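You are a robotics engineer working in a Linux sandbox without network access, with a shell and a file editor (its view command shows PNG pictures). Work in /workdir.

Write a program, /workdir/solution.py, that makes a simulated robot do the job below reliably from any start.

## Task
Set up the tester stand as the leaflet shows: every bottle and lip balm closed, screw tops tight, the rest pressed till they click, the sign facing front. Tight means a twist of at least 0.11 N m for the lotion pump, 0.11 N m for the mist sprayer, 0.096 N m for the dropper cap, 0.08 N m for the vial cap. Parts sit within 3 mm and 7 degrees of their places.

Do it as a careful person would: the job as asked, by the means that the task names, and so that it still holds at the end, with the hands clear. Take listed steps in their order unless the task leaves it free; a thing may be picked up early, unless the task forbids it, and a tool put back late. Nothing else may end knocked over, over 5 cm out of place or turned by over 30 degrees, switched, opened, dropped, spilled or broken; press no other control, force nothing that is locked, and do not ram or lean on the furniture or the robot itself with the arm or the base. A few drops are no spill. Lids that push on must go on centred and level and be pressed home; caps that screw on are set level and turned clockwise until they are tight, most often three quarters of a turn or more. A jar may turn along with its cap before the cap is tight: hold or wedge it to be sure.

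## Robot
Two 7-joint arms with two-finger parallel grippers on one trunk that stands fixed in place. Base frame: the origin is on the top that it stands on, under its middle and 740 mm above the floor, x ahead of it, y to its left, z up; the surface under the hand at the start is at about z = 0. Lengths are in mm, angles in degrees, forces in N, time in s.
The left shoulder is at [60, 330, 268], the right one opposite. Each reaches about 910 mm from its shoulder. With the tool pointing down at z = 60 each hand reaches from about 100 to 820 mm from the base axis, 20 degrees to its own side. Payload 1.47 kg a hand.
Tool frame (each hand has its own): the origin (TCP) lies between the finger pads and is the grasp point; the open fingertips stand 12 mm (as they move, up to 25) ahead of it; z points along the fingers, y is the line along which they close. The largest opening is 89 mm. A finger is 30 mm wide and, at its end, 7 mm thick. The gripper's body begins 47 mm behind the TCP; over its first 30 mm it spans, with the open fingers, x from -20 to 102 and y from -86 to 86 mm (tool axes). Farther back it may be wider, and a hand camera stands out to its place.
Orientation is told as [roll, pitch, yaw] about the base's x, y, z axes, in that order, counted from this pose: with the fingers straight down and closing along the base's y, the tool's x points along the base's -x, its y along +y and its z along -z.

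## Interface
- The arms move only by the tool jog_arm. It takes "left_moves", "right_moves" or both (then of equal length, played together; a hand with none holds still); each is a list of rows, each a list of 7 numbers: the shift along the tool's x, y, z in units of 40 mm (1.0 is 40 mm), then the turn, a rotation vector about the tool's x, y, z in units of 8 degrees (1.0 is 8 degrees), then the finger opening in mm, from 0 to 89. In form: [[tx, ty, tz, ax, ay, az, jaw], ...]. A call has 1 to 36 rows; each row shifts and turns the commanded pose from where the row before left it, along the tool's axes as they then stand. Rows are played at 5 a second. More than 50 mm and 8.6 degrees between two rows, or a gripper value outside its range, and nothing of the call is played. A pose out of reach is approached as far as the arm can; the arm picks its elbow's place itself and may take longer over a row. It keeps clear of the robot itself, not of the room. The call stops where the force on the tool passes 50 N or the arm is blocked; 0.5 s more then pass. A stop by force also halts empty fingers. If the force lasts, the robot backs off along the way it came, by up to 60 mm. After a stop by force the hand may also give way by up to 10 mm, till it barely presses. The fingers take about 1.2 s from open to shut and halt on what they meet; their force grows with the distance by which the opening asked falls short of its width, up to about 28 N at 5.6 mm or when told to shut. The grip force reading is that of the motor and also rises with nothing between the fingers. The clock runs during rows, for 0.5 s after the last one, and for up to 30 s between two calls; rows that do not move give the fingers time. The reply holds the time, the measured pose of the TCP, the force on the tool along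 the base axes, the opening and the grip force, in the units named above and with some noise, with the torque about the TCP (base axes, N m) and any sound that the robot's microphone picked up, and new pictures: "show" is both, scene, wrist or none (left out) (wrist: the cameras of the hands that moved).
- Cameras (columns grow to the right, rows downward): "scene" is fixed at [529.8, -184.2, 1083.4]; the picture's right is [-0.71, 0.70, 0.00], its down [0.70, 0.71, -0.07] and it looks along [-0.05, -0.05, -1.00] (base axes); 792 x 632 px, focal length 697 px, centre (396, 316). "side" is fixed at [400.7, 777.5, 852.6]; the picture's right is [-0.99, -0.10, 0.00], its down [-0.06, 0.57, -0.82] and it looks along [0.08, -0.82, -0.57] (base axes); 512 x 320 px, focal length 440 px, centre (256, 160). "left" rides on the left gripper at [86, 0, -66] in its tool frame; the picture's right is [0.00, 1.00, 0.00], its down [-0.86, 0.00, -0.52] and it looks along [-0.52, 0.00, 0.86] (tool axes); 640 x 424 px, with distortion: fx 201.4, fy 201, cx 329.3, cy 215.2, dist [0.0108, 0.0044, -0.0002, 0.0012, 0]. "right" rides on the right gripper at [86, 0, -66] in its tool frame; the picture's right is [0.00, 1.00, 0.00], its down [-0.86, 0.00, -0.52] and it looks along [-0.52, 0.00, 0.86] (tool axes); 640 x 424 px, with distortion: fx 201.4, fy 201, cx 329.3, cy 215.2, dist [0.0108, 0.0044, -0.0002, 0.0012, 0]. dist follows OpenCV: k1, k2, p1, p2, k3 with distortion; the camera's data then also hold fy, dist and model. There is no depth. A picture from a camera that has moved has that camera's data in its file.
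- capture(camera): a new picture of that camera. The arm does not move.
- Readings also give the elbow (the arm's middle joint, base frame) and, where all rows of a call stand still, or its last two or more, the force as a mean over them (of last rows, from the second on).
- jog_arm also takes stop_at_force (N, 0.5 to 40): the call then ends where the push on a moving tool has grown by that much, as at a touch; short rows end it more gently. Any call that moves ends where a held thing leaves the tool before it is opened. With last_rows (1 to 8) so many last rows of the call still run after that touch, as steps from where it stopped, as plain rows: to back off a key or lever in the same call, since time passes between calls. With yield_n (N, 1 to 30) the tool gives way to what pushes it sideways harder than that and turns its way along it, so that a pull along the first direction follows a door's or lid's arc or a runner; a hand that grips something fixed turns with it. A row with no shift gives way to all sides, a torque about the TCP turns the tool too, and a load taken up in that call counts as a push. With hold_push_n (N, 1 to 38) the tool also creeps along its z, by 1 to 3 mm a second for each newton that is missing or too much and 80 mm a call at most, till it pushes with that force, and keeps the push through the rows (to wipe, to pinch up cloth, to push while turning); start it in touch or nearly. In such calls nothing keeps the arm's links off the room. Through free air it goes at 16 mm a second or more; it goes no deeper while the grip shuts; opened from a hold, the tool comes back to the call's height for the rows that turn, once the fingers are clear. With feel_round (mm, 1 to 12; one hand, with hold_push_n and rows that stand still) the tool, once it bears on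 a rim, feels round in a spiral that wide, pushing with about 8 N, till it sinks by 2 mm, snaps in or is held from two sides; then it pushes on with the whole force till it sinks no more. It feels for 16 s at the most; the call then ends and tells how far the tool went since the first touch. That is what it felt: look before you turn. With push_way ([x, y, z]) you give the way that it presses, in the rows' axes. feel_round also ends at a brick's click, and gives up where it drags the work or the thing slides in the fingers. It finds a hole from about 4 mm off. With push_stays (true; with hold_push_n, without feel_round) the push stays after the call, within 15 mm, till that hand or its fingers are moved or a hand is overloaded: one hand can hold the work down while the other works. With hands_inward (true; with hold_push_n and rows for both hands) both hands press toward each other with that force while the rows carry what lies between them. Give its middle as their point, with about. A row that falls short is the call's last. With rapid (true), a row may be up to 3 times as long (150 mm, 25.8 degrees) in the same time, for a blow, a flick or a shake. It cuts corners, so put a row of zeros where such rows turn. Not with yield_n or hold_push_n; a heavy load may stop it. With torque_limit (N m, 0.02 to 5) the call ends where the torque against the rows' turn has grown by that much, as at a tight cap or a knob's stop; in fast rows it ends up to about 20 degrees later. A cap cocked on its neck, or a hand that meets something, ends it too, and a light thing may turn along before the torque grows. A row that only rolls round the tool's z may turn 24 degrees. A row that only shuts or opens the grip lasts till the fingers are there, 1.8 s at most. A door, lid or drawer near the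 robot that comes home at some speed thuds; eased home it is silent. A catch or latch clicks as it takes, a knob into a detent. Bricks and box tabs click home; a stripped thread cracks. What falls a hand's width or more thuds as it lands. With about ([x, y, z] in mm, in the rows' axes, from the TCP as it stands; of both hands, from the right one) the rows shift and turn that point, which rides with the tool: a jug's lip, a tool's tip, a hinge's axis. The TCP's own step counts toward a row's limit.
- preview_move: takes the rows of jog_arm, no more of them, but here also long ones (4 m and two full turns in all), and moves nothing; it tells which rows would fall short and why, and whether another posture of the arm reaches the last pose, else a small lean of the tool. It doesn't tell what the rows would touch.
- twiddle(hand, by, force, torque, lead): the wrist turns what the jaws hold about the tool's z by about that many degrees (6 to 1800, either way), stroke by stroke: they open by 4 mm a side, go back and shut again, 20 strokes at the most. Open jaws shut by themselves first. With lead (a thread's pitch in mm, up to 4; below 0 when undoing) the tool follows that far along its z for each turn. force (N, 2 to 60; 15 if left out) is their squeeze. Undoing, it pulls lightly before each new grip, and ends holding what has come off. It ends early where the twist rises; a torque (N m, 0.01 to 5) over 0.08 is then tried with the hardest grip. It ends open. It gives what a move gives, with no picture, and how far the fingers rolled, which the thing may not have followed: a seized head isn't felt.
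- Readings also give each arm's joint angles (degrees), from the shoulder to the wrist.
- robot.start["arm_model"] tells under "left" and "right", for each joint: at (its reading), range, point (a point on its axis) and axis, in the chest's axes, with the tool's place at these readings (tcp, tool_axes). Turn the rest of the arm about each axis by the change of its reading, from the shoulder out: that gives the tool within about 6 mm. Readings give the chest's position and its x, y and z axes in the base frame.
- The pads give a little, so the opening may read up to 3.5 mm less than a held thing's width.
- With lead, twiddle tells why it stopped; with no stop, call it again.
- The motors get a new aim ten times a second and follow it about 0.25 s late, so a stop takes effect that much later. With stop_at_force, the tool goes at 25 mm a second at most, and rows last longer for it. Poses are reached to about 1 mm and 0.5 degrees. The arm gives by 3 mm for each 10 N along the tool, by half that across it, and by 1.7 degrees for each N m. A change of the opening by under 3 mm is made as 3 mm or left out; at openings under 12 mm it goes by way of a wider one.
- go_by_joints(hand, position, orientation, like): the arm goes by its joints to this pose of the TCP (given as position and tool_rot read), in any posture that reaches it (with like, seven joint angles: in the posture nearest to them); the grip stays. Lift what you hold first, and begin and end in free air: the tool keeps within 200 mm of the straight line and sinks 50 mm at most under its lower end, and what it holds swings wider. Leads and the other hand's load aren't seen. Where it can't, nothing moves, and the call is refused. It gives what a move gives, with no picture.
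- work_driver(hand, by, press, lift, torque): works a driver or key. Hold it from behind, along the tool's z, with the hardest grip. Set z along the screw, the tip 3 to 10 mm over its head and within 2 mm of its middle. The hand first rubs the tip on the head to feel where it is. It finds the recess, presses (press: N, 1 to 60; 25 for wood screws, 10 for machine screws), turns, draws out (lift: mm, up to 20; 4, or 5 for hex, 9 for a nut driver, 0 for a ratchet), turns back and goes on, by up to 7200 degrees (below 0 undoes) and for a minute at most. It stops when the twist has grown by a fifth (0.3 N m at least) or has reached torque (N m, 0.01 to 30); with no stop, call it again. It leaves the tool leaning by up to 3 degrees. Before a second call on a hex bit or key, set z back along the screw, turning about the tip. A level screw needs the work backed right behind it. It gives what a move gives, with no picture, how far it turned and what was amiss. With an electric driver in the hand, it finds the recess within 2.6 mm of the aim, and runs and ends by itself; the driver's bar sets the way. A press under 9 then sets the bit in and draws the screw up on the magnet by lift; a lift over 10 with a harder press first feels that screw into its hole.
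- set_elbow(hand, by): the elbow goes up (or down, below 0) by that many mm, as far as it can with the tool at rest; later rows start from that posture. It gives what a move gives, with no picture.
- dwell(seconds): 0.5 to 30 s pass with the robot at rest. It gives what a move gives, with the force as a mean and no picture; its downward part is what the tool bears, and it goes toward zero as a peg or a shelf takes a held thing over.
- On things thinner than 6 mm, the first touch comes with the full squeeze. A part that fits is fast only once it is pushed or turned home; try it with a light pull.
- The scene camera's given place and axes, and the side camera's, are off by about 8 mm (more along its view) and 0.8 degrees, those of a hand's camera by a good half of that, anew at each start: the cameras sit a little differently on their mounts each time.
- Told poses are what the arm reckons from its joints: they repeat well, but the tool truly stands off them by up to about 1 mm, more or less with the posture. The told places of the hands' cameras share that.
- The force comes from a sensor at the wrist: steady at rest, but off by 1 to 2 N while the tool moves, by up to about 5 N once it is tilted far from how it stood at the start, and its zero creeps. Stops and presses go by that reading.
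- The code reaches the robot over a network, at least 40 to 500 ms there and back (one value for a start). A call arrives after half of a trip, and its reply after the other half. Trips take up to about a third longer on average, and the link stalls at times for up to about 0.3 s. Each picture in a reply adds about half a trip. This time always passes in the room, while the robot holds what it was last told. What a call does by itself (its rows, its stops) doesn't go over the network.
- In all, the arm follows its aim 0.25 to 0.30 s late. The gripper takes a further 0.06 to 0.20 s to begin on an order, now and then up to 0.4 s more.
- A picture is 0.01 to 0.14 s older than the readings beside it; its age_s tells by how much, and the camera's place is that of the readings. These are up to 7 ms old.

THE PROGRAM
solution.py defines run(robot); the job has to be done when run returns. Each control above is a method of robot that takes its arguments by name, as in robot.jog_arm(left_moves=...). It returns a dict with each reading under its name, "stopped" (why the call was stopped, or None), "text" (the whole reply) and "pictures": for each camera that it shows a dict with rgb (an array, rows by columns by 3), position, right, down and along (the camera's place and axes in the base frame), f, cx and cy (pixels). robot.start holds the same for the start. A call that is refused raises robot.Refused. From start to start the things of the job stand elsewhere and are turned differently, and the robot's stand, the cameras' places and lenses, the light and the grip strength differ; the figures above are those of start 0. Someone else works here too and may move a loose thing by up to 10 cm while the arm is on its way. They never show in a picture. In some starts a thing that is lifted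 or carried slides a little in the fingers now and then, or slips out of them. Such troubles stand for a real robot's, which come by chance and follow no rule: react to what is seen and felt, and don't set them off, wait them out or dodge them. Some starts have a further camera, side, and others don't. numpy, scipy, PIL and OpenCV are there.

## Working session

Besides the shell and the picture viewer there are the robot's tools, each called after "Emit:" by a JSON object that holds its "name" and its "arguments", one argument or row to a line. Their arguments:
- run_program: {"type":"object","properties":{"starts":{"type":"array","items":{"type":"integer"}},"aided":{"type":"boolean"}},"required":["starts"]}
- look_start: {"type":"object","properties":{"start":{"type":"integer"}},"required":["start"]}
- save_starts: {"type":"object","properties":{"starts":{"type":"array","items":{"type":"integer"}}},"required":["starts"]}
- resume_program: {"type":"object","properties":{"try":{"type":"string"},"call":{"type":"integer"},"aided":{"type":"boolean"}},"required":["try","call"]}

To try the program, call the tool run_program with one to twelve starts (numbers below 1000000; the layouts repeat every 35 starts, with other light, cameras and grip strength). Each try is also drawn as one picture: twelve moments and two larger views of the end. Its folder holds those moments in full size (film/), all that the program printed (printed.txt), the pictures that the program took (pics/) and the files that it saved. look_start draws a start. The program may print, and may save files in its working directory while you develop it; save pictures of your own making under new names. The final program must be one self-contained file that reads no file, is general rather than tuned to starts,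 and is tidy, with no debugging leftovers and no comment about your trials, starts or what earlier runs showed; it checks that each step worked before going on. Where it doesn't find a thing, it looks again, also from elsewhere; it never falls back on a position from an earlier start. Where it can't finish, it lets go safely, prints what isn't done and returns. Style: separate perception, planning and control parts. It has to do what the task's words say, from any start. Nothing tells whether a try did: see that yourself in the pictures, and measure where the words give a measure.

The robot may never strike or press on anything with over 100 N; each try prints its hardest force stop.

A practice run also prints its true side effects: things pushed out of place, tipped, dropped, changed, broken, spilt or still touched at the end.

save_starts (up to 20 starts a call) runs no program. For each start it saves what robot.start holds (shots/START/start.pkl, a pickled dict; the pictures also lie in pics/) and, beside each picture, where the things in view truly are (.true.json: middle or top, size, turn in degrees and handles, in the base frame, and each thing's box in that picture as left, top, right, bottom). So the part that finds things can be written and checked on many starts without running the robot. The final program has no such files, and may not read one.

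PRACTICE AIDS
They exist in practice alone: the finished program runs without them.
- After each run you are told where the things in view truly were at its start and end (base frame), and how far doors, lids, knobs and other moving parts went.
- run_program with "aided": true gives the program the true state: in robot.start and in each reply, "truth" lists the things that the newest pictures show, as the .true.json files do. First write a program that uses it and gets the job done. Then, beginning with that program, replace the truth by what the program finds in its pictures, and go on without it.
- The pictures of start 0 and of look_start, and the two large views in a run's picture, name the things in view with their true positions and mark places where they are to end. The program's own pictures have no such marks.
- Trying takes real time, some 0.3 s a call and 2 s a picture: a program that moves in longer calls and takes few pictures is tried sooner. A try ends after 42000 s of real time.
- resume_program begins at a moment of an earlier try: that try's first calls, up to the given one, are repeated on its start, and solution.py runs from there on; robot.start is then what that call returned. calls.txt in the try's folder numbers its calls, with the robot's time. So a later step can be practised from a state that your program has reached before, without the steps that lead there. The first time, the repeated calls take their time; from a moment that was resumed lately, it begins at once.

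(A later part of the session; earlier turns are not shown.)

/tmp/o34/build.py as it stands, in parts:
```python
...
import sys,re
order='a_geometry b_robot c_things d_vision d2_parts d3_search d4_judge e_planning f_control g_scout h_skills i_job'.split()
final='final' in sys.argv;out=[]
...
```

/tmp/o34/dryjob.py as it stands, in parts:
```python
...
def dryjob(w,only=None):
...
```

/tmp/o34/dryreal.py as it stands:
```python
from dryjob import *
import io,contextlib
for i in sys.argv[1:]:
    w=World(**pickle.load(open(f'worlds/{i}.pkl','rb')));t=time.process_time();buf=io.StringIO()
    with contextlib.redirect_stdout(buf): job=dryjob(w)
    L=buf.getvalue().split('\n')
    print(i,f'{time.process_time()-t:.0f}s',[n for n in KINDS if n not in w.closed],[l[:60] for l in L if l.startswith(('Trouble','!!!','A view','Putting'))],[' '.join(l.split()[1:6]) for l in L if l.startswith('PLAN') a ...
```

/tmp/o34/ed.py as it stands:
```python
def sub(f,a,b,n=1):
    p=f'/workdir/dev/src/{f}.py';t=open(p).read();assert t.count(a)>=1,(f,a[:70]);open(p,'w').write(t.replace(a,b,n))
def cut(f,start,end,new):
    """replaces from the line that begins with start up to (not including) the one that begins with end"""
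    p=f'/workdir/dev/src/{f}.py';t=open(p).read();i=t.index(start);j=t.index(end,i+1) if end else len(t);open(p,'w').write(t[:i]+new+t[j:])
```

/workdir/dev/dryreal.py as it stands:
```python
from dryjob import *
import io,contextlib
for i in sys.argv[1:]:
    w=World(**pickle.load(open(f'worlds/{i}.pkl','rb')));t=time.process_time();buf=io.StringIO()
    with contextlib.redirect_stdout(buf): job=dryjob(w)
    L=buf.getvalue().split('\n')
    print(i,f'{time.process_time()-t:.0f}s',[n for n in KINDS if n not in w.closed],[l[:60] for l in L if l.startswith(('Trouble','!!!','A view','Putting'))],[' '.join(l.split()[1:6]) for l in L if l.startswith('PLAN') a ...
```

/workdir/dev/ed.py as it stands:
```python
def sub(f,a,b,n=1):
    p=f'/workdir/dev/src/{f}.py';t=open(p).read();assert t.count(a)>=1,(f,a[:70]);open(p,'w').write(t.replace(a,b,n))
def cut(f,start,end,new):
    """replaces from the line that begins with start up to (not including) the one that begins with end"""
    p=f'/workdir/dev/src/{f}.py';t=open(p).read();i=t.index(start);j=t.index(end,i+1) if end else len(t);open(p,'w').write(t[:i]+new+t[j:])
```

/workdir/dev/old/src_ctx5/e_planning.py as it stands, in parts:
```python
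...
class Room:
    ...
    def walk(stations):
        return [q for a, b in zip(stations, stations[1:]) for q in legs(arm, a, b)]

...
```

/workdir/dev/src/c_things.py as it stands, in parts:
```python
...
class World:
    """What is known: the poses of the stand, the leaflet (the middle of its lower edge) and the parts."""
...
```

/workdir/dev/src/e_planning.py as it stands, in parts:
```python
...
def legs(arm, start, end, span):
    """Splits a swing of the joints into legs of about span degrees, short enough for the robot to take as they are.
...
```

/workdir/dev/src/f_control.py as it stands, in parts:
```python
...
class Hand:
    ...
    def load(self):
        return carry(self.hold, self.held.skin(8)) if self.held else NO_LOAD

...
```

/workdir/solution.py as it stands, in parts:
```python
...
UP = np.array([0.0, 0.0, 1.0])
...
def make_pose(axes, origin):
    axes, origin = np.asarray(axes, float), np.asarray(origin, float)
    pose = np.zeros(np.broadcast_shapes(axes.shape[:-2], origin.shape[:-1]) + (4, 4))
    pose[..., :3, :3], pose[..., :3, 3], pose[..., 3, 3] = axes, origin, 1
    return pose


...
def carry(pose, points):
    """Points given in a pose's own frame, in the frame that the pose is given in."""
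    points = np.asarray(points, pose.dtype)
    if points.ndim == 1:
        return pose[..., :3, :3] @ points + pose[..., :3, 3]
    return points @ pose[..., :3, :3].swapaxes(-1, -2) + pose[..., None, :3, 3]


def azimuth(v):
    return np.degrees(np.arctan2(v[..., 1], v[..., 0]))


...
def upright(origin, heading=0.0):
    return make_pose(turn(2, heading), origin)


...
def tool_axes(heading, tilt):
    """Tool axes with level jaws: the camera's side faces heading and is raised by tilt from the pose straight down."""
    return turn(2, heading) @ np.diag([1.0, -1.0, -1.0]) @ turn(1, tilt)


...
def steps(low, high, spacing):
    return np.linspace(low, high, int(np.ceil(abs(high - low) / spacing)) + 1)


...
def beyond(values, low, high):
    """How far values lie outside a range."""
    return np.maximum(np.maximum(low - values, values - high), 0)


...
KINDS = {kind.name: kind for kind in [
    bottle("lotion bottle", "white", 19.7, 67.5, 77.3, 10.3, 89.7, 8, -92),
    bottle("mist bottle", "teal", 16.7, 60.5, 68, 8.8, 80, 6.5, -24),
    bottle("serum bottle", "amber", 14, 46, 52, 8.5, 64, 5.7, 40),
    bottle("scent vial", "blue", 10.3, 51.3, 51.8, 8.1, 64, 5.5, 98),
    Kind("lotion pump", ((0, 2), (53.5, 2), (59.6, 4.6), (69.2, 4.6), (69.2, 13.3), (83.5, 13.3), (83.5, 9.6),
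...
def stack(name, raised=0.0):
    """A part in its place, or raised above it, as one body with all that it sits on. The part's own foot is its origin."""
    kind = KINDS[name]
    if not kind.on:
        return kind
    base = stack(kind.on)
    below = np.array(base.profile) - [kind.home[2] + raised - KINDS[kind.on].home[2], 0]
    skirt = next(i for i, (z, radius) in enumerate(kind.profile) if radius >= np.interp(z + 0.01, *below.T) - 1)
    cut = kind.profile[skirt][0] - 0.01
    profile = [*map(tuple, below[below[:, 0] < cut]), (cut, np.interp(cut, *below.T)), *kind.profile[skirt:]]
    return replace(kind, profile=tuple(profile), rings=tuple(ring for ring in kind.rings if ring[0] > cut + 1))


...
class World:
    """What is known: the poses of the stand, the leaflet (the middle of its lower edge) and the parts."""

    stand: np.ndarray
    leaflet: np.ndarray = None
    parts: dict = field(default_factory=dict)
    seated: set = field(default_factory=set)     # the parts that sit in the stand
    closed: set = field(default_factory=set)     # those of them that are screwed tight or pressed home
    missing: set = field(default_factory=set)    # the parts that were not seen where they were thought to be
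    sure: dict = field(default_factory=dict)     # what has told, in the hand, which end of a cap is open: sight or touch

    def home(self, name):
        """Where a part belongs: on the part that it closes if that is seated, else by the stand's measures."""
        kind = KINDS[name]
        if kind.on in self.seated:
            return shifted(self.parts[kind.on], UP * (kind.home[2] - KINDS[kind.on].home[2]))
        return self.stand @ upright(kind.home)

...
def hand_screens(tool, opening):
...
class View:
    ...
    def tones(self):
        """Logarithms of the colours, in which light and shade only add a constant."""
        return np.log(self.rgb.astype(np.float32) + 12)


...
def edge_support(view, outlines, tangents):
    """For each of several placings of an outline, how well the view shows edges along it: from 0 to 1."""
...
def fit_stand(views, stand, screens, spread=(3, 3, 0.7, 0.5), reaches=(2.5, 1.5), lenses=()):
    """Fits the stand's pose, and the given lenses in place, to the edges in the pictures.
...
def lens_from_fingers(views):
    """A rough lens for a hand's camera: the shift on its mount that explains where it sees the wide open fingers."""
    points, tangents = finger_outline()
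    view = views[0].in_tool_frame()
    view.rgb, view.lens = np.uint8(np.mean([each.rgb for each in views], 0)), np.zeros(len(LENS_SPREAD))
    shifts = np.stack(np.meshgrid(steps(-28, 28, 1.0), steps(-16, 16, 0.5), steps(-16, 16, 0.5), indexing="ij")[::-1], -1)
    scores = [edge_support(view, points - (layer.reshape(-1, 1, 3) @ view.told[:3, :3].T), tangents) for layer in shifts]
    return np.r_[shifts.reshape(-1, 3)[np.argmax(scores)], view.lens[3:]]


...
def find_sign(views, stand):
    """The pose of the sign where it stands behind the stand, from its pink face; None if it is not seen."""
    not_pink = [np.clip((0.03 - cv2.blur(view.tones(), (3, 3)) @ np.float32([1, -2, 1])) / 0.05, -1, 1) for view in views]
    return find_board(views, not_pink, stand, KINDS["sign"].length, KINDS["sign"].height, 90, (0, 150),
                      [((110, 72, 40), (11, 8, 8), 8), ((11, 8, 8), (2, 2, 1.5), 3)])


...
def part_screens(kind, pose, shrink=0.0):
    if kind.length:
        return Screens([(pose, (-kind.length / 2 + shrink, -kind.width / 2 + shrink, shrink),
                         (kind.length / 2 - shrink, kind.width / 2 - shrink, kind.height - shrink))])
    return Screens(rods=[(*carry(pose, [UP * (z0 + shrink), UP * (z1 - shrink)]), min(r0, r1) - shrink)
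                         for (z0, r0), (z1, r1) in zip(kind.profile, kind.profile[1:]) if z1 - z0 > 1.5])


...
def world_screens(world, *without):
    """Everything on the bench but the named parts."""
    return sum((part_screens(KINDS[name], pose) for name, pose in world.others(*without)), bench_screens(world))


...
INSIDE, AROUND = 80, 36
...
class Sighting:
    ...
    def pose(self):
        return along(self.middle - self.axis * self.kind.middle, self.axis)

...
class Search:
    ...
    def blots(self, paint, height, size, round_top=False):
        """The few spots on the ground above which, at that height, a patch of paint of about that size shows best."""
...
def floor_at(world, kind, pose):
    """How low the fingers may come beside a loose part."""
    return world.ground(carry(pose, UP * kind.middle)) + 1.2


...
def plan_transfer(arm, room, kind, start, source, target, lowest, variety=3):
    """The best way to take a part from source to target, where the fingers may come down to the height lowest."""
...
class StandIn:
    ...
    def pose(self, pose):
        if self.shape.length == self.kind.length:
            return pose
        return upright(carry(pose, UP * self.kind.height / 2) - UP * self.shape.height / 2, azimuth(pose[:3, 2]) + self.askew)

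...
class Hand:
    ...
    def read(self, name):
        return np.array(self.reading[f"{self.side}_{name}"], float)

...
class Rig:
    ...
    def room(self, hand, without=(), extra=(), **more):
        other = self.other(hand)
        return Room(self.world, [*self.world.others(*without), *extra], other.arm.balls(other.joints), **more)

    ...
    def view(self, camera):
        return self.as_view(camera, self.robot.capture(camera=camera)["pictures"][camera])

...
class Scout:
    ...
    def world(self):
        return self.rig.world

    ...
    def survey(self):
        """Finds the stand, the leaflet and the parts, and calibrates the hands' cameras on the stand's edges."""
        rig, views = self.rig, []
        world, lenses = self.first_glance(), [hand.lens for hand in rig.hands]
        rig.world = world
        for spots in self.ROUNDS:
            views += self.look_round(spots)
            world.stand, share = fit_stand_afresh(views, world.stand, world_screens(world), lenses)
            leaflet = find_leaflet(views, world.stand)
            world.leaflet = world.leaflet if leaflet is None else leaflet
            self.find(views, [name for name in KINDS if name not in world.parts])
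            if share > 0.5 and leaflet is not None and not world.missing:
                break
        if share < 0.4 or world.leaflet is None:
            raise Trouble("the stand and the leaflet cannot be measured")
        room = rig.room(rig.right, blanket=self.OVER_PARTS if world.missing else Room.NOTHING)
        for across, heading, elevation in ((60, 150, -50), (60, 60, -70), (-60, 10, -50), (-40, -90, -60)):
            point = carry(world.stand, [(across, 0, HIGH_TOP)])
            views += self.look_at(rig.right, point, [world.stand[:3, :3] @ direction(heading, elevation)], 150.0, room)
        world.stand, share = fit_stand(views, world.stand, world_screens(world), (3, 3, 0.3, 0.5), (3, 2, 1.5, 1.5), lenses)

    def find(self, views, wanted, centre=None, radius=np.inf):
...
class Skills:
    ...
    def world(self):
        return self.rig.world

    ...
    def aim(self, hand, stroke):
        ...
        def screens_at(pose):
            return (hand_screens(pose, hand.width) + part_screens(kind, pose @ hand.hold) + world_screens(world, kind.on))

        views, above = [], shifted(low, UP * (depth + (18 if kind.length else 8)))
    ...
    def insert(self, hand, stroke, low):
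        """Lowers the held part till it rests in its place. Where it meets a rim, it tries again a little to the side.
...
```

```bash
cd /workdir/dev; cat src/d3_search.py
```

```text
from d2_parts import *
# ======================================================================================================================
# PERCEPTION: finding parts by their colours
# ======================================================================================================================

# Brightness and its spread; red and blue; their spread along and across that hue. See shades().
PAINTS = {"white": (0.2, 0.26, 0.05, -0.02, 0.024, 0.016), "clear": (0.16, 0.13, 0.005, -0.003, 0.022, 0.015),
          "silver": (-0.05, 0.34, 0.05, -0.005, 0.05, 0.035), "black": (-0.95, 0.3, 0.045, 0.01, 0.04, 0.035),
          "gold": (-0.2, 0.36, 0.24, -0.41, 0.14, 0.04), "amber": (-0.8, 0.28, 0.42, -0.22, 0.17, 0.08),
          "teal": (-0.33, 0.26, -0.48, 0.03, 0.13, 0.03), "blue": (-0.88, 0.28, -0.11, 0.45, 0.14, 0.045),
          "pink": (-0.38, 0.24, 0.48, -0.05, 0.09, 0.035), "yellow": (-0.12, 0.22, 0.19, -0.72, 0.18, 0.04),
          "green": (-0.16, 0.22, -0.15, -0.54, 0.13, 0.04), "purple": (-0.54, 0.3, 0.29, 0.39, 0.12, 0.045)}
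SLANTS = 6                                       # directions of edges that are told apart
LAYERS = [*PAINTS, *["edge"] * SLANTS, "in view", "dark"]
EDGE = LAYERS.index("edge")
INSIDE, AROUND = 80, 36
GREYS = ("white", "clear", "silver")
SEE_THROUGH = {"clear": 0.12, "silver": 0.1, "amber": 0.6}           # the share of the ground's hue that a paint takes on
# The same for the mat, the bench and the robot's mat.
GROUNDS = np.float32([(0.0, 0.035, 0.002, 0.0, 0.012, 0.012), (0.0, 0.05, 0.24, -0.31, 0.04, 0.02),
                      (-0.39, 0.05, 0.01, 0.03, 0.018, 0.018)])


def bell(values, middle, spread):
    return np.exp(-0.5 * np.minimum(((values - middle) / spread) ** 2, 60)) / (2.507 * spread)


def hue_density(colours, red, blue, lengthwise, across):
    c, s = unit([red, blue]).tolist()
    return (bell(colours[1] * c + colours[2] * s, red * c + blue * s, lengthwise)
            * bell(colours[2] * c - colours[1] * s, 0.0, across))


def edge_frame(slant):
    """For a small square of pixels, their distances along and across an edge in one of the SLANTS directions."""
    return np.tensordot(turn(2, -180 * slant / SLANTS)[:2, :2], np.indices((17, 17))[::-1] - 8, 1)


def edge_filter(slant):
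    """Gives the height of a sharp step in that direction, and nothing for an even slope."""
    lengthwise, across = edge_frame(slant)
    narrow, wide = (across * bell(across, 0, width) * bell(lengthwise, 0, 2.0) for width in (1.0, 2.8))
    kernel = narrow / np.sum(narrow * across) - wide / np.sum(wide * across)
    return np.float32(kernel / np.sum(kernel * np.clip(across / 2.5, -0.5, 0.5)))


def backdrop(view, world):
    """What each pixel would show without the parts.

    Returns how far (mm) it lies outside each of the GROUNDS; whether it shows something greyish, a post or the floor
    just past the bench's edge; and whether anything else.
    """
    rows, columns = view.rgb.shape[:2]
    rays = view.rays(np.stack(np.meshgrid(np.arange(0.5, columns, 2), np.arange(0.5, rows, 2)), -1)).reshape(-1, 3)
    on_mat, on_bench = (view.eye + rays * ((view.eye[2] - z) / np.maximum(-rays[:, 2], 0.1))[:, None]
                        for z in world.stand[2, 3] + np.array([MAT_TOP, 0]))
    local = np.linalg.inv(world.stand)
    off_mat = outside(carry(local, on_mat), MAT)
    off_robot_mat, off_bench, off_border = (outside(on_bench @ world.stand[:3, :3], area) for area in (
        ROBOT_MAT, BENCH, np.subtract(BENCH, (50, 0, 50, 0))))
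    covered = ((view.screens + bench_screens(world, 1.5, posts=False)).hide(view.eye, on_mat)
               | (outside(carry(local, on_mat), MAT_PRINT) < 0) | (off_border > -8))
    layers = (off_mat, -np.minimum(off_mat, off_robot_mat), off_robot_mat,
              post_screens(world, 1.0).hide(view.eye, on_mat) | (off_bench > -8), covered)
    layers = np.stack([cv2.resize(np.float32(a).reshape(rows // 2, -1), (columns, rows)) for a in layers])
    return layers[:3], layers[3] > 0.2, layers[4] > 0.2


def shades(view, ground, bare):
    """Each pixel's colour as (brightness, red, blue) in logarithms, and that of the ground around it.

    Brightness counts from that of the mat in the same light, and red and blue from the mat's grey, so that neither
    shadows nor the camera's colour cast matter. ground tells which of the GROUNDS lies behind a pixel, and bare whether
    nothing known covers it.
    """
    red, green, blue = np.log(cv2.GaussianBlur(view.rgb, (3, 3), 0.7).astype(np.float32) + 12).transpose(2, 0, 1)
    own, plain = np.stack([green, red - green, blue - green]), GROUNDS[:, [0, 2, 3]][ground].transpose(2, 0, 1)
    sampled = bare & (ground == 0) if np.sum(bare & (ground == 0)) > 2000 else bare
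    own[1:] -= np.median((own - plain)[1:, sampled], axis=1)[:, None, None]
    light = (own - plain).transpose(1, 2, 0)
    usable = np.float32(bare & (np.hypot(light[..., 1], light[..., 2]) < 0.04 + 0.06 * (ground > 0)))[..., None]
    window = int(np.clip(30 * view.focal[0] / view.eye[2], 10, 50)) * 2 + 1
    spread = cv2.blur(cv2.blur(np.dstack([light * usable, usable]), (window, window)), (window, window))
    filled = np.where(usable, light, spread[..., :3] / (spread[..., 3:] + 1e-4))
    offset, scale = np.float32([3.2, -0.25, -0.25]), np.float32([100, 500, 500])
    light = cv2.medianBlur(((filled - offset) * scale + 0.5).clip(0, 255).astype(np.uint8), window) / scale + offset
    own[0] -= light[..., 0]
    return own, light[..., 1:].transpose(2, 0, 1)


@lru_cache(maxsize=None)
def sprite(kind, standing):
    """What a part shows from directions 0, 10 ... 180 degrees off its axis, the eye being on the side of its x.

    Returns, for each direction, points counted from its middle, their layers of evidence and the area shown. The points
    are INSIDE ones on its face, then AROUND ones on its outline and as many just beyond it. Of a clear cover that stands
    on end only the closed end catches the light.
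    """
    skin = kind.skin(0.6)
    if kind.clear and standing:
        skin = skin[skin[:, 2] > kind.height - 0.1]
    levels, names = zip(*kind.paints)
    paint = np.array([LAYERS.index(name) for name in names])[np.searchsorted(levels, skin[:, 2] - 1e-6)]
    if names == ("silver",):
        paint[(skin[:, 2] == kind.mouth[0]) & (np.hypot(*skin[:, :2].T) < kind.mouth[1])] = LAYERS.index("black")
    points, layers, areas = [], [], []
    for slant in range(0, 181, 10):
        local = (skin - UP * kind.middle) @ turn(1, slant)
        order = np.argsort(-local[:, 2])
        shown = order[np.unique(np.round(local[order, :2]) @ [1000, 1], return_index=True)[1]]
        shape = np.zeros((200, 200), np.uint8)
        shape[tuple(np.round(local[shown, 1::-1] + 100).astype(int).T)] = 1
        chosen = [evenly(shown, INSIDE)]
        flat = [local[chosen[0], :2]]
        for size in (1, 7):
            grown = cv2.dilate(shape, cv2.getStructuringElement(cv2.MORPH_ELLIPSE, (size, size)))
            contours, _ = cv2.findContours(grown, cv2.RETR_EXTERNAL, cv2.CHAIN_APPROX_NONE)
            flat.append(evenly(np.vstack(contours)[:, 0], AROUND) - 100.0)
            chosen.append(shown[np.linalg.norm(flat[-1][:, None] - local[shown, :2], axis=2).argmin(1)])
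        points.append(np.c_[np.vstack(flat), local[np.concatenate(chosen), 2]] @ turn(1, slant).T)
        layers.append(np.r_[paint[chosen[0]], [EDGE] * AROUND, paint[chosen[2]]])
        areas.append(len(shown))
    return np.float32(points), np.array(layers), np.float32(areas)


def evenly(items, count):
    return items[((np.arange(count) + 0.5) * len(items) / count).astype(int)]


class Evidence:
    """For each paint, how much likelier each pixel of a view shows it than the bare bench: log odds, in tenths."""

    def __init__(self, view, world):
        self.view = view
        off_grounds, greyish, covered = backdrop(view, world)
        ground = off_grounds.argmin(0)
        own, tint = shades(view, ground, ~covered & ~greyish)
        hues, bare = own - np.concatenate([0 * tint[:1], tint]), 1.0
        for off, (level, spread, *hue) in zip(off_grounds, GROUNDS.tolist()):
            shaded = bell(own[0], level - 0.15, 0.2) * (own[0] < level)
            bare += (off < 6) * (0.8 * bell(own[0], level, spread) + 0.25 * shaded) * hue_density(hues, *hue)
        self.odds = np.full((len(LAYERS), *ground.shape), 10, np.int8)
        plain = GROUNDS[:, [0, 2, 3]][ground].transpose(2, 0, 1)
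        for layer, (name, paint) in zip(self.odds, PAINTS.items()):
            pure, at_edge = (bell(c[0], *paint[:2]) * hue_density(c - SEE_THROUGH.get(name, 0) * plain, *paint[2:])
                             for c in (own, own + 0.7 * (own - plain)))
            layer[:] = 10 * np.log((0.8 * pure + 0.5 * at_edge) / bare + (0.25 if name == "clear" else 0.06))
            layer[greyish] = 0 if name in GREYS else np.maximum(layer[greyish], 0)
        for slant, layer in enumerate(self.odds[EDGE:EDGE + SLANTS]):
            step = np.sqrt(sum(cv2.filter2D(channel, -1, edge_filter(slant)) ** 2 for channel in own))
            grain = [np.median(step[::4, ::4][(ground == k)[::4, ::4]]) if np.any(ground[::4, ::4] == k) else 0
                     for k in range(len(GROUNDS))]
            crest = step / cv2.dilate(step + 1e-6, np.uint8(np.abs(edge_frame(slant)[0, 5:-5, 5:-5]) < 0.6))
            layer[:] = np.clip(20 * np.log(step / (2.4 * np.float32(grain)[ground] + 0.012) + 0.1), -15, 25)
            layer[:] = np.minimum(layer, np.clip(90 * (crest - 0.62), -5, 25))
        self.odds[EDGE:EDGE + SLANTS, cv2.dilate(np.uint8(greyish), np.ones((3, 3))) > 0] = 0
        self.odds[LAYERS.index("dark")] *= (own[0] < plain[0] - 0.18) & ~greyish
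        covered[[0, -1]] = covered[:, [0, -1]] = True
        self.odds[:, covered] = 0

    def look_up(self, layers, pixels):
        _, rows, columns = self.odds.shape
        pixels = (pixels + 0.5).astype(np.int32)
        return self.odds[layers, pixels[..., 1].clip(0, rows - 1), pixels[..., 0].clip(0, columns - 1)]

    def weight(self, points):
        return np.minimum((250 / np.linalg.norm(points - self.view.eye, axis=-1)) ** 2, 2)

    def explain(self, kind, pose):
        """Takes the pixels that a part covers out of the search."""
        if kind.length:
            pieces = [box(-kind.length / 2 - 4, kind.length / 2 + 4, -7, 7, 0, kind.height + 4, 30)]
        else:
            pieces = [np.vstack([ring(r0 + 1.5, z0 - 1.5, 12), ring(r1 + 1.5, z1 + 1.5, 12)])
                      for (z0, r0), (z1, r1) in zip(kind.profile, kind.profile[1:])]
        covered = np.zeros(self.odds.shape[1:], np.uint8)
        for piece in pieces:
            pixels = self.view.project(carry(pose, piece))
            if self.view.frames(pixels).any():
                cv2.fillConvexPoly(covered, cv2.convexHull((pixels + 0.5).astype(np.int32)), 1)
        self.odds[:, covered > 0] = 0

    def support(self, kind, middles, axes, only=""):
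        """Log odds times area for parts at these middles and axes; or only their area that is "in view" or "dark"."""
        points, layers, areas = sprite(kind, bool(abs(axes[0, 2]) > 0.95))
        toward = unit(self.view.eye - middles)
        cosine = np.sum(toward * axes, -1, keepdims=True)
        row = np.round(np.degrees(np.arccos(cosine[:, 0].clip(-1, 1))) / 10).astype(int)
        side = unit(toward - cosine * axes + [1e-4, 2e-4, 0])
        frame = np.stack([side, np.cross(axes, side), axes], 1).astype(np.float32)
        pixels, layers = self.view.project(np.float32(middles[:, None]) + points[row] @ frame), layers[row]
        rim = pixels[:, INSIDE:-AROUND]
        slants = azimuth(np.roll(rim, 1, 1) - np.roll(rim, -1, 1)) * SLANTS / 180
        layers[:, INSIDE:-AROUND] += np.round(slants).astype(int) % SLANTS
        odds = self.look_up(LAYERS.index(only) if only else layers, pixels)
        odds[:, -AROUND:] = np.maximum(odds[:, -AROUND:], 0)
        face, outline, spill = (part.mean(1) / 10 for part in np.split(odds, [INSIDE, INSIDE + AROUND], axis=1))
        colour, doubt = face - spill, np.maximum(face - spill - 2 * np.maximum(outline, 0), 0)
        mean = face if only else colour - 0.7 * doubt + 1.3 * outline
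        return mean * areas[row] * self.weight(middles)


@dataclass
class Sighting:
    kind: Kind
    middle: np.ndarray
    axis: np.ndarray
    score: float
    area: float
    dark: float                                  # the part of that area that is darker than the ground

    @property
    def pose(self):
        return along(self.middle - self.axis * self.kind.middle, self.axis)

    def overlaps(self, other):
        """Whether the two would have to fill the same space."""
        cores = [carry(s.pose, [UP * z for z in steps(min(6, s.kind.middle), s.kind.height - 6, 4)]) for s in (self, other)]
        radii = [np.interp(steps(min(6, s.kind.middle), s.kind.height - 6, 4), *np.transpose(s.kind.profile))
                 for s in (self, other)]
        return (np.linalg.norm(cores[0][:, None] - cores[1], axis=2) < 0.7 * (radii[0][:, None] + radii[1])).any()

    @property
    def worth(self):
        """Its rank among rivals: by score and cleanness, and lower for a squat part on its side, which is rare.

        Metal shows dark streaks, which clear plastic does not.
        """
        rare = self.kind.height < self.kind.width and abs(self.axis[2]) < 0.95
        streaks = (self.dark / max(self.area, 1) - 0.08) / 0.06
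        likeness = {"silver": 0.5 + streaks, "clear": 0.5 - streaks}.get(self.kind.paints[-1][1], 1)
        likeness = np.clip(likeness, 0.1, 1) if len(self.kind.paints) == 1 else 1
        return self.score * abs(self.score) / max(self.area, 1) * likeness * (0.5 if rare else 1)

    @property
    def in_view(self):
        """How much of it was seen, in units of its cross-section."""
        return self.area / (np.pi * self.kind.width ** 2 / 4)

    @property
    def plausible(self):
        """Whether enough of it was seen, and that clearly enough, to believe in it."""
        return self.in_view > 0.35 and self.score > 0.6 * self.area


class Search:
    """Looks for parts in several views of one region, the surest first; what one part explains, no other may claim."""

    CELL = 2.5

    def __init__(self, views, world, known, centre=None, radius=np.inf):
        self.world, self.evidence = world, [Evidence(view, world) for view in views]
        for name, pose in known:
            self.explain(KINDS[name], pose)
        axes, area = world.stand[:3, :3], BENCH
        if centre is not None:
            area = np.repeat(centre @ axes[:, :2], 2) + np.array([-1, 1, -1, 1]) * radius
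        grid = sheet(*area, 0, self.CELL)
        self.grid = (grid @ axes.T).reshape(len(np.unique(grid[:, 1])), -1, 3).astype(np.float32)
        self.grid[..., 2] = world.ground(self.grid)

    def explain(self, kind, pose):
        for evidence in self.evidence:
            evidence.explain(kind, pose)

    def support(self, kind, middles, axes, only=""):
        middles, axes = (a.reshape(-1, 3) for a in np.broadcast_arrays(middles, axes))
        return sum(evidence.support(kind, middles, axes, only) for evidence in self.evidence)

    def sighting(self, kind, middle, axis):
        return Sighting(kind, middle, axis, *[self.support(kind, middle, axis, only)[0] for only in ("", *LAYERS[-2:])])

    def blots(self, paint, height, size, round_top=False):
        """The few spots on the ground above which, at that height, a patch of paint of about that size shows best."""
        points = self.grid + np.float32(UP * height)

        face = outline = 0
        for evidence in self.evidence:
            pixels, weight = evidence.view.project(points), np.float32(evidence.weight(points))
            face += weight * evidence.look_up(LAYERS.index(paint), pixels)
            if round_top:
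                outline += weight * np.max([evidence.look_up(EDGE + k, pixels) for k in range(SLANTS)], 0)
        total = cv2.GaussianBlur(face, (0, 0), size / 4 / self.CELL)
        if round_top:
            hoop = bell(np.hypot(*np.indices((19, 19)) - 9) * self.CELL, size / 2, 1.0)
            outline = cv2.filter2D(outline, -1, hoop / hoop.sum())
            total = np.minimum(0.5 * total, np.maximum(outline, 0)) + outline
        peaks = np.flatnonzero((total == cv2.dilate(total, np.ones((9, 9)))) & (total != 0))
        return self.grid.reshape(-1, 3)[peaks[np.argsort(-total.ravel()[peaks])[:8]]].astype(float)

    def guesses(self, kind):
        """Rough (middle, axis) pairs, for all the ways in which the part can rest."""
        radius, tries = max(r for _, r in kind.profile), []
        headings = direction(np.arange(0.0, 360, 12))
        for (low, _), (high, paint) in zip([(0, ""), *kind.paints], kind.paints):
            size = 2 * np.interp(steps(low + 0.2, high, 2), *np.transpose(kind.profile)).max()
            if high - low > 10 and size > 9:
                slides = (kind.middle - steps(low + size / 3, max(high - size / 3, low + size / 3), 4))[:, None, None]
                tries += [(spot + UP * radius + slides * headings, headings) for spot in self.blots(paint, radius, size)]
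        paint = next(name for level, name in kind.paints if level >= kind.middle)
        ends = [(kind.middle, UP)] * kind.stands + [(kind.height - kind.middle, -UP)] * (paint in GREYS[1:])
        for height, axis in ends:
            showing, span = kind.height * (1 + axis[2] * kind.clear) / 2, max(4, kind.height / 6)
            tries += [(spot + sheet(-span, span, -span, span, height, max(span / 4, 2)), axis)
                      for spot in self.blots(paint, showing, kind.width, kind.clear)]
        if kind.profile[0][1] < 5.5:
            tries += [(carry(self.world.stand, (x, y, MAT_TOP + 3 + kind.middle)), UP) for x, y, *_ in POSTS[:4]]
        found = []
        for middles, axes in tries:
            middles, axes = (a.reshape(-1, 3) for a in np.broadcast_arrays(middles, axes))
            score = self.support(kind, middles, axes)
            found.append((score.max(), middles[score.argmax()], axes[score.argmax()]))
        return [guess[1:] for guess in sorted(found, key=lambda guess: -guess[0])[:7] if guess[0] > 0]

    def climb(self, kind, middle, axis):
        """Improves a guess by small steps. A lying part may also be raised or pitched a little, at a price."""
        lying = abs(axis[2]) < 0.95
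        x = np.r_[middle, azimuth(axis), 90 - angle_between(axis, UP)]
        level = np.r_[self.world.ground(middle) + max(r for _, r in kind.profile), 0] if lying else x[[2, 4]]
        moves = np.diag([1, 1, 0.7, 140 / kind.height, 100 / kind.height])[[0, 1, 2, 3, 4] if lying else [0, 1]]
        moves = np.vstack([0 * moves[:1], moves, -moves])
        for size in (3.0, 1.5, 0.75):
            for _ in range(6):
                tried = x + size * moves
                score = self.support(kind, tried[:, :3], direction(tried[:, 3], tried[:, 4]))
                best = np.argmax(score - np.abs(score) * (np.abs(tried[:, [2, 4]] - level) @ [0.008, 0.002]))
                x = tried[best]
                if best == 0:
                    break
        return self.sighting(kind, x[:3], direction(x[3], x[4]))

    def sightings(self, kind):
        guesses = self.guesses(kind)
        if kind.name in self.world.parts:
            guesses.append((self.world.middle(kind.name), self.world.parts[kind.name][:3, 2]))
        found = [self.climb(kind, *guess) for guess in guesses]
        lying = [s for s in found if abs(s.axis[2]) < 0.95 and kind.height < 70]
        return found + [self.climb(kind, s.middle + s.axis * (kind.height - 2 * kind.middle), -s.axis) for s in lying]

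    def find(self, names):
        """The sightings of as many of these parts as can be seen."""
        found = {}
        while len(found) < len(names):
            hopefuls = [s for name in names if name not in found for s in self.sightings(KINDS[name])
                        if s.plausible and not self.world.shut_off(s.middle)]
            sure = []
            for hopeful in share_out(hopefuls):
                now = self.sighting(hopeful.kind, hopeful.middle, hopeful.axis)
                if now.plausible and now.score > 0.75 * hopeful.score:
                    sure.append(now)
                    self.explain(now.kind, now.pose)
            if not sure:
                break
            found.update({s.kind.name: s for s in sure})
        return found


def share_out(sightings):
    """At most one sighting for each part and each spot, chosen so that they score most together; the best first."""
    spots, names, table = [], sorted({s.kind.name for s in sightings}), {}
    for s in sorted(sightings, key=lambda s: -s.worth):
        spot = next((i for i, first in enumerate(spots) if first.overlaps(s)), len(spots))
        spots += [s] * (spot == len(spots))
        table.setdefault((names.index(s.kind.name), spot), s)
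    worth = np.zeros((len(names), len(spots)))
    for place, s in table.items():
        worth[place] = s.worth
    chosen = [table[place] for place in zip(*linear_sum_assignment(worth, maximize=True)) if place in table]
    return sorted(chosen, key=lambda s: -s.worth)
```

```bash
cd /workdir/dev; sed -n '120,133p;503,526p;618,634p' src/e_planning.py
```

```text
        """How awkward each posture is; infinite where the arm would touch the room, itself or the other arm."""
        balls, slack = arm.balls(joints).astype(np.float32), arm.slack(joints)
        elbow, wrist, hand = arm.ELBOW_BALL, arm.WRIST_BALL, arm.HAND_BALL
        cost = self.ARM_COST[self.kept(balls[:, 1:hand], self.arm_maps, self.COARSE)]
        cost += 0.25 * beyond(slack, 15, np.inf) + 0.15 * beyond(joints[:, 3], 50, 150)
        cost += 0.05 * beyond(joints[:, 4], -90, 90) + 0.08 * beyond(joints[:, 5], 5, 110)
        cost += 0.01 * beyond(balls[:, wrist, 2] - balls[:, elbow, 2], -np.inf, 0)
        cost += 0.02 * beyond(balls[:, elbow, 2], 420, np.inf)
        sine, cosine = np.sin(np.radians(joints)), np.cos(np.radians(joints))
        cost += 10 * beyond(np.hypot(sine[:, [1, 5]], cosine[:, [2, 4]]), 0.5, np.inf).sum(1)     # near a singular posture
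        own = np.minimum(nearest(balls[:, hand:], balls[:, :wrist]), nearest(balls[:, wrist:], balls[:, :elbow]))
        cost += 0.2 * beyond(own, 148, np.inf)
        from_pillar = balls[:, -2] - arm.shoulder
        cost += 0.6 * beyond(np.linalg.norm(np.maximum(from_pillar, [-np.inf, -np.inf, 0]), axis=1), 160, np.inf)
    askew: float = 0.0                           # the angle from the part's axis to the sides of the block
    VARIETY = 6

    def pose(self, pose):
        if self.shape.length == self.kind.length:
            return pose
        return upright(carry(pose, UP * self.kind.height / 2) - UP * self.shape.height / 2, azimuth(pose[:3, 2]) + self.askew)

    def is_free(self, room, pose):
        """Whether there is room for the hand to grip it at all."""
        shape, pose = self.shape, self.pose(pose)
        return any(hand_options(room, shape, pose, lean, foot)
                   for lean, foot, _ in usable_grips(shape, [(pose, floor_at(room.world, shape, pose))], self.VARIETY))

    def plan(self, arm, room, start, source, target):
        """The best way to move it from source to target. Only with its own band can it be stood up."""
        if self.cost and not is_lying(target):
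            return None
        ends = self.pose(source), self.pose(target)
        transfer = plan_transfer(arm, room, self.shape, start, *ends, floor_at(room.world, self.shape, ends[1]), self.VARIETY)
        return transfer and replace(transfer, hold=np.linalg.inv(transfer.pick.low) @ source)


@lru_cache(maxsize=None)
    cost = room.hand_cost(shifted(poses, -UP * kind.travel), 0)
    return stroke_to_any(arm, room, poses, cost, 0, start, f"press the {kind.name}")


def plan_straightening(arm, room, start):
    """A stroke that puts the fingers round the top of the leaning sign, evenly on both sides of its slot."""
    home, opening = room.world.home("sign"), round(2 * sign_lean(room.world) + 15)
    across, heading = (a.ravel() for a in np.meshgrid(steps(-60, 60, 15), azimuth(home[:3, 0]) + np.array([0, 180])))
    poses = make_pose(tool_axes(heading, 0.0), carry(home, np.c_[across, 0 * across, 0 * across + KINDS["sign"].height]))
    cost = room.hand_cost(poses, opening) + 0.02 * np.abs(across)
    return stroke_to_any(arm, room, poses, cost, opening, start, "straighten the sign")


def room_to_roll(world, name):
    """How far a part that lies on the mat can roll, to the side where that is less, before it drops off the edge."""
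    pose, middle, distances = world.parts[name], world.middle(name), steps(0, 100, 2.0)
    way = unit(np.cross(UP, pose[:3, 2])) * distances[:, None]
```

```bash
cd /workdir/dev; cat > /tmp/e2.py <<'EOF'
import sys; sys.path.insert(0,'/workdir/dev')
from ed import *
sub('c_things','''"""A part in its place, or raised above it, as one body with all that it sits on. The part's own foot is its origin."""''','''"""A part in its place, or raised above it, as one body with all that it sits on. Its own foot is the origin."""''')
sub('c_things','''# what has told, in the hand, which end of a cap is open: sight or touch''','''# by what a held cap's open end has been told: sight or touch''')
sub('d3_search','''SEE_THROUGH = {"clear": 0.12, "silver": 0.1, "amber": 0.6}           # the share of the ground's hue that a paint takes on''','''SEE_THROUGH = {"clear": 0.12, "silver": 0.1, "amber": 0.6}           # the share of the ground's hue that it takes on''')
sub('d3_search','''    are INSIDE ones on its face, then AROUND ones on its outline and as many just beyond it. Of a clear cover that stands
    on end only the closed end catches the light.''','''    are INSIDE ones on its face, then AROUND ones on its outline and as many just beyond it. Of a clear cover that
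    stands on end only the closed end catches the light.''')
sub('d3_search','''        cores = [carry(s.pose, [UP * z for z in steps(min(6, s.kind.middle), s.kind.height - 6, 4)]) for s in (self, other)]
        radii = [np.interp(steps(min(6, s.kind.middle), s.kind.height - 6, 4), *np.transpose(s.kind.profile))
                 for s in (self, other)]
''','''        levels = [(s, steps(min(6, s.kind.middle), s.kind.height - 6, 4)) for s in (self, other)]
        cores = [carry(s.pose, UP * z[:, None]) for s, z in levels]
        radii = [np.interp(z, *np.transpose(s.kind.profile)) for s, z in levels]
''')
sub('d3_search','''                tries += [(spot + UP * radius + slides * headings, headings) for spot in self.blots(paint, radius, size)]
''','''                tries += [(spot + UP * radius + slides * headings, headings)
                          for spot in self.blots(paint, radius, size)]
''')
sub('d_vision','''    shifts = np.stack(np.meshgrid(steps(-28, 28, 1.0), steps(-16, 16, 0.5), steps(-16, 16, 0.5), indexing="ij")[::-1], -1)
    scores = [edge_support(view, points - (layer.reshape(-1, 1, 3) @ view.told[:3, :3].T), tangents) for layer in shifts]
''','''    ranges = steps(-28, 28, 1.0), steps(-16, 16, 0.5), steps(-16, 16, 0.5)
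    shifts = np.stack(np.meshgrid(*ranges, indexing="ij")[::-1], -1)
    scores = [edge_support(view, points - layer.reshape(-1, 1, 3) @ view.told[:3, :3].T, tangents) for layer in shifts]
''')
sub('d_vision','''    not_pink = [np.clip((0.03 - cv2.blur(view.tones(), (3, 3)) @ np.float32([1, -2, 1])) / 0.05, -1, 1) for view in views]
''','''    pinkness = [cv2.blur(view.tones(), (3, 3)) @ np.float32([1, -2, 1]) for view in views]
    not_pink = [np.clip((0.03 - pink) / 0.05, -1, 1) for pink in pinkness]
''')
sub('e_planning','''        cost += 10 * beyond(np.hypot(sine[:, [1, 5]], cosine[:, [2, 4]]), 0.5, np.inf).sum(1)     # near a singular posture
''','''        from_singular = np.hypot(sine[:, [1, 5]], cosine[:, [2, 4]])
        cost += 10 * beyond(from_singular, 0.5, np.inf).sum(1)
''')
sub('e_planning','''        return upright(carry(pose, UP * self.kind.height / 2) - UP * self.shape.height / 2, azimuth(pose[:3, 2]) + self.askew)
''','''        foot = carry(pose, UP * self.kind.height / 2) - UP * self.shape.height / 2
        return upright(foot, azimuth(pose[:3, 2]) + self.askew)
''')
sub('e_planning','''        transfer = plan_transfer(arm, room, self.shape, start, *ends, floor_at(room.world, self.shape, ends[1]), self.VARIETY)
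''','''        floor = floor_at(room.world, self.shape, ends[1])
        transfer = plan_transfer(arm, room, self.shape, start, *ends, floor, self.VARIETY)
''')
sub('e_planning','''    poses = make_pose(tool_axes(heading, 0.0), carry(home, np.c_[across, 0 * across, 0 * across + KINDS["sign"].height]))
''','''    poses = make_pose(tool_axes(heading, 0.0), carry(home, np.outer(across, [1, 0, 0]) + UP * KINDS["sign"].height))
''')
sub('g_scout','''        world.stand, share = fit_stand(views, world.stand, world_screens(world), (3, 3, 0.3, 0.5), (3, 2, 1.5, 1.5), lenses)
        print("CALIBRATE", f"{share:.2f}",''','''        world.stand, _ = fit_stand(views, world.stand, world_screens(world), (3, 3, 0.3, 0.5), (3, 2, 1.5, 1.5), lenses)
        print("CALIBRATE", f"{_:.2f}",''')
sub('h_skills','''            return (hand_screens(pose, hand.width) + part_screens(kind, pose @ hand.hold) + world_screens(world, kind.on))
''','''            return hand_screens(pose, hand.width) + part_screens(kind, pose @ hand.hold) + world_screens(world, kind.on)
''')
EOF
python /tmp/e2.py; for f in src/*.py; do awk -v f=$f 'length>120 && !/# DEBUG/{print f": "FNR": "length": "$0}' $f; done
python build.py final; cat > /tmp/unused.py <<'EOF'
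import ast,re,sys
src=open('/workdir/solution.py').read();t=ast.parse(src)
# top-level and method names never referenced
names=[]
for n in ast.walk(t):
    if isinstance(n,(ast.FunctionDef,ast.ClassDef)): names.append(n.name)
for n in t.body+[m for c in t.body if isinstance(c,ast.ClassDef) for m in c.body]:
    if isinstance(n,ast.Assign):
        for x in ast.walk(n.targets[0]):
            if isinstance(x,ast.Name): names.append(x.id)
for n in set(names):
    if len(re.findall(r'\b'+n+r'\b',src))<2 and not n.startswith('__'): print('unused',n)
for f in ast.walk(t):
    if isinstance(f,ast.FunctionDef):
        st={x.id for x in ast.walk(f) if isinstance(x,ast.Name) and isinstance(x.ctx,ast.Store)}|{a.arg for a in f.args.args}
        ld={x.id for x in ast.walk(f) if isinstance(x,ast.Name) and isinstance(x.ctx,ast.Load)}
        u=st-ld-{'_','self'}
        if u: print(f.name,u)
for n in t.body:
    if isinstance(n,(ast.Import,ast.ImportFrom)):
        for a in n.names:
            nm=a.asname or a.name
            if len(re.findall(r'\b'+nm+r'\b',src))<2: print('import',nm)
EOF
python /tmp/unused.py; grep -n "print(" ../solution.py; grep -n -i "start [0-9]\|trial\|run [0-9]\|debug" ../solution.py
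```

```text
3280 lines
unused gap_to_segment
legs {'arm'}
2610:                print(f"A view is left out: {trouble}.")
3216:                print(f"Putting down: {trouble}.")
3232:                print(f"Putting down: {trouble}.")
3244:            print(f"Trouble: {trouble}.")
3258:                print(f"Trouble: {trouble}.")
3277:        print(f"Giving up: {trouble}.")
3280:    print("Not done: " + ", ".join(undone) + "." if undone else "The stand is set up.")
```

```bash
cd /workdir/dev; grep -n "gap_to_segment" -B2 -A8 src/*.py | head -40; grep -n "def legs" -A10 src/e_planning.py; grep -n "legs(" src/*.py *.py; grep -ln gap_to_segment *.py
```

```text
src/a_geometry.py-165-
src/a_geometry.py-166-
src/a_geometry.py:167:def gap_to_segment(points, a, b):
src/a_geometry.py-168-    share = np.clip(np.sum((points - a) * (b - a), -1) / np.sum((b - a) ** 2, -1), 0, 1)
src/a_geometry.py-169-    return np.linalg.norm(points - a - share[..., None] * (b - a), axis=-1)
175:def legs(arm, start, end, span):
176-    """Splits a swing of the joints into legs of about span degrees, short enough for the robot to take as they are.
177-
178-    The legs end, if they can, where the arm is not near a singular posture, since the robot may refuse to go there.
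179-    """
180-    path = np.linspace(start, end, 61)
181-    stride = int(60 * span / max(np.max(np.abs(end - start) * [1, 1, 1, 1, 1, 1, 0.55]), span))
182-    regular = (np.abs(path[:, 1]) > 6) & (np.abs(path[:, 5]) > 12)
183-    stops = [0]
184-    while stops[-1] + stride < 60:
185-        ahead = stops[-1] + stride + np.array(sorted(range(-stride // 2, stride // 2), key=abs))
src/e_planning.py:175:def legs(arm, start, end, span):
src/f_control.py:142:        for posture in legs(self.arm, self.joints, joints, span):
w7.py
w8.py
```

```bash
cd /workdir/dev; cat > /tmp/e3.py <<'EOF'
import sys; sys.path.insert(0,'/workdir/dev')
from ed import *
cut('a_geometry','\n\ndef gap_to_segment',None,'')
sub('e_planning','def legs(arm, start, end, span):','def legs(start, end, span):')
sub('f_control','legs(self.arm, self.joints, joints, span)','legs(self.joints, joints, span)')
EOF
python /tmp/e3.py; tail -5 src/a_geometry.py; python build.py; (timeout 500 python dryreal.py 0 2>&1 | tail -4) & (timeout 500 python dryreal.py 5 2>&1 | tail -4); wait; echo "036_start44 959" > resume.txt; grep -n "^959\b\|^ *959" ../runs/036_start44/calls.txt | cut -c1-200
```

```text
def nearest(a, b):
    """The least distance between two sets of points, for batches of such sets."""
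    squares = np.sum(a ** 2, -1)[..., None] + np.sum(b ** 2, -1)[..., None, :] - 2 * a @ b.swapaxes(-1, -2)
    return np.sqrt(np.maximum(squares.min((-1, -2)), 0))
3320 lines
0 53s [] [] ['slim cover 17.3 right span22']
5 61s [] ['!!! jog leaves the reach [  96.   -28.   -47.3  152.5  153.4'] ['dropper cap 25.3 right span23', 'roller insert 17.3 right span21', 'vial cap 17.6 right span21']
959:959 1960.1 s jog_arm
```

```bash
cd /workdir/dev; cat dryreal.py | head -30; grep -n "leaves the reach" -B8 -A3 dry.py dryjob.py | cut -c1-220 | head -40
```

```text
from dryjob import *
import io,contextlib
for i in sys.argv[1:]:
    w=World(**pickle.load(open(f'worlds/{i}.pkl','rb')));t=time.process_time();buf=io.StringIO()
    with contextlib.redirect_stdout(buf): job=dryjob(w)
    L=buf.getvalue().split('\n')
    print(i,f'{time.process_time()-t:.0f}s',[n for n in KINDS if n not in w.closed],[l[:60] for l in L if l.startswith(('Trouble','!!!','A view','Putting'))],[' '.join(l.split()[1:6]) for l in L if l.startswith('PLAN') and float(re.match(r'PLAN \D+ ([\d.]+)',l)[1])>16],flush=True)
dry.py-18-    def jog_arm(s,**k):
dry.py-19-        for h in s.q:
dry.py-20-            if h+'_moves' not in k:continue
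dry.py-21-            T=s.arm[h].tool(s.q[h]);P=[];assert 1<=len(k[h+'_moves'])<=36
dry.py-22-            for r in k[h+'_moves']:
dry.py-23-                r=np.array(r);assert np.linalg.norm(r[:3])*40<=50 and np.linalg.norm(r[3:6])*8<=(24 if np.abs(r[:5]).max()<1e-6 else 8.6),r
dry.py-24-                T=T@make_pose(Rotation.from_rotvec(r[3:6]*8,degrees=True).as_matrix(),r[:3]*40);P.append(T);s.w[h]=r[6] or 20
dry.py-25-            tr,ok=s.arm[h].follow(s.q[h][None],P);s.q[h]=tr[0,-1]
dry.py:26:            if not ok[0] or s.arm[h].slack(tr).min()<0:print('!!! jog leaves the reach',s.q[h])
dry.py-27-        return s.rd()
dry.py-28-if __name__=='__main__':
dry.py-29-    r=load(sys.argv[1]);r=[p for p in r if p['n']<=(int(sys.argv[2]) if len(sys.argv)>2 else 1e9)][-1]['reading'];os.chdir('/tmp')
```

```bash
cd /workdir/dev; cat > /tmp/d5.py <<'EOF'
import sys; sys.path.insert(0,'/workdir/dev')
from dryjob import *
import io,contextlib
w=World(**pickle.load(open(f'/workdir/dev/worlds/5.pkl','rb')));buf=io.StringIO()
with contextlib.redirect_stdout(buf): job=dryjob(w)
L=buf.getvalue().split('\n')
for i,l in enumerate(L):
    if l.startswith('!!!'): print('\n'.join(x[:160] for x in L[max(0,i-4):i+2]))
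EOF
timeout 400 python /tmp/d5.py
```

```text
PLAN pink cap 3.1 right span17 [ 0.   0.  28.5] (-5, 0, 35, 0.4) (-75, 0, 35, 0.8)
STEP yellow cap
LOCATE yellow cap set() [285.  132.4  17.8] [0. 0. 0.] h120 t0
PLAN yellow cap 15.9 right span17 [-0.   0.  28.5] (-95, 0, 35, 12.3) (-105, 0, 35, 1.7)
!!! jog leaves the reach [  96.   -28.   -47.3  152.5  153.4  -50.5 -150.1]
STEP green cap
```

Emit:
{"name": "resume_program", "arguments": {
  "try": "036_start44",
  "call": 958
}}

```text
start 44: the program ran to its end; ended at 2035 s after 36 calls; force stops 0; side effects: none; picture: runs/037_start44/film.png
truly, at the start (base frame, mm): lotion bottle middle [591.0, -527.0, 53.0], turned 135.0 degrees; mist bottle middle [668.0, -627.0, 48.0], turned -70.0 degrees; serum bottle middle [710.0, -667.0, 32.0], turned -167.0 degrees; scent vial middle [564.0, -222.0, 40.0], turned 28.0 degrees; lip balm tube middle [801.0, -486.0, 38.0], turned -154.0 degrees; lip balm tube middle [751.0, -587.0, 38.0], turned -81.0 degrees; lip balm tube middle [705.0, -593.0, 38.0], turned -126.0 degrees; lip balm tube middle [756.0, -497.0, 38.0], turned 139.0 degrees; header sign middle [432.0, -417.0, 63.0], turned 135.0 degrees; lotion pump middle [345.0, -248.0, 22.0], turned 179.0 degrees; wide clear cover middle [230.0, -51.0, 14.0], turned -107.0 degrees; mist sprayer middle [274.0, -218.0, 60.0], turned 135.0 degrees; slim clear cover middle [256.0, -117.0, 19.0], turned -117.0 degrees; dropper cap middle [330.0, 16.0, 12.0], turned 173.0 degrees; roller insert middle [363.0, -208.0, 16.0], turned 159.0 degrees; vial cap middle [402.0, -63.0, 19.0], turned -132.0 degrees
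truly, at the end (base frame, mm): lotion bottle middle [571.0, -409.0, 79.0], turned 114.0 degrees; mist bottle middle [522.0, -360.0, 74.0], turned -40.0 degrees; serum bottle middle [476.0, -316.0, 66.0], turned -158.0 degrees; scent vial middle [436.0, -275.0, 66.0], turned -8.0 degrees; lip balm tube middle [612.0, -365.0, 46.0], turned 65.0 degrees; lip balm tube middle [569.0, -323.0, 46.0], turned 125.0 degrees; lip balm tube middle [527.0, -280.0, 46.0], turned -147.0 degrees; lip balm tube middle [484.0, -238.0, 46.0], turned 172.0 degrees; header sign middle [475.0, -376.0, 89.0], turned 135.0 degrees; lotion pump middle [571.0, -409.0, 97.0], turned 57.0 degrees; wide clear cover middle [571.0, -409.0, 141.0], turned 153.0 degrees; mist sprayer middle [522.0, -360.0, 92.0], turned 169.0 degrees; slim clear cover middle [522.0, -360.0, 131.0], turned 81.0 degrees; dropper cap middle [476.0, -316.0, 85.0], turned -54.0 degrees; roller insert middle [436.0, -275.0, 101.0], turned 41.0 degrees; vial cap middle [436.0, -275.0, 101.0], turned 62.0 degrees
The stand is set up.
CPU 4 WALL 120 calls 36
```

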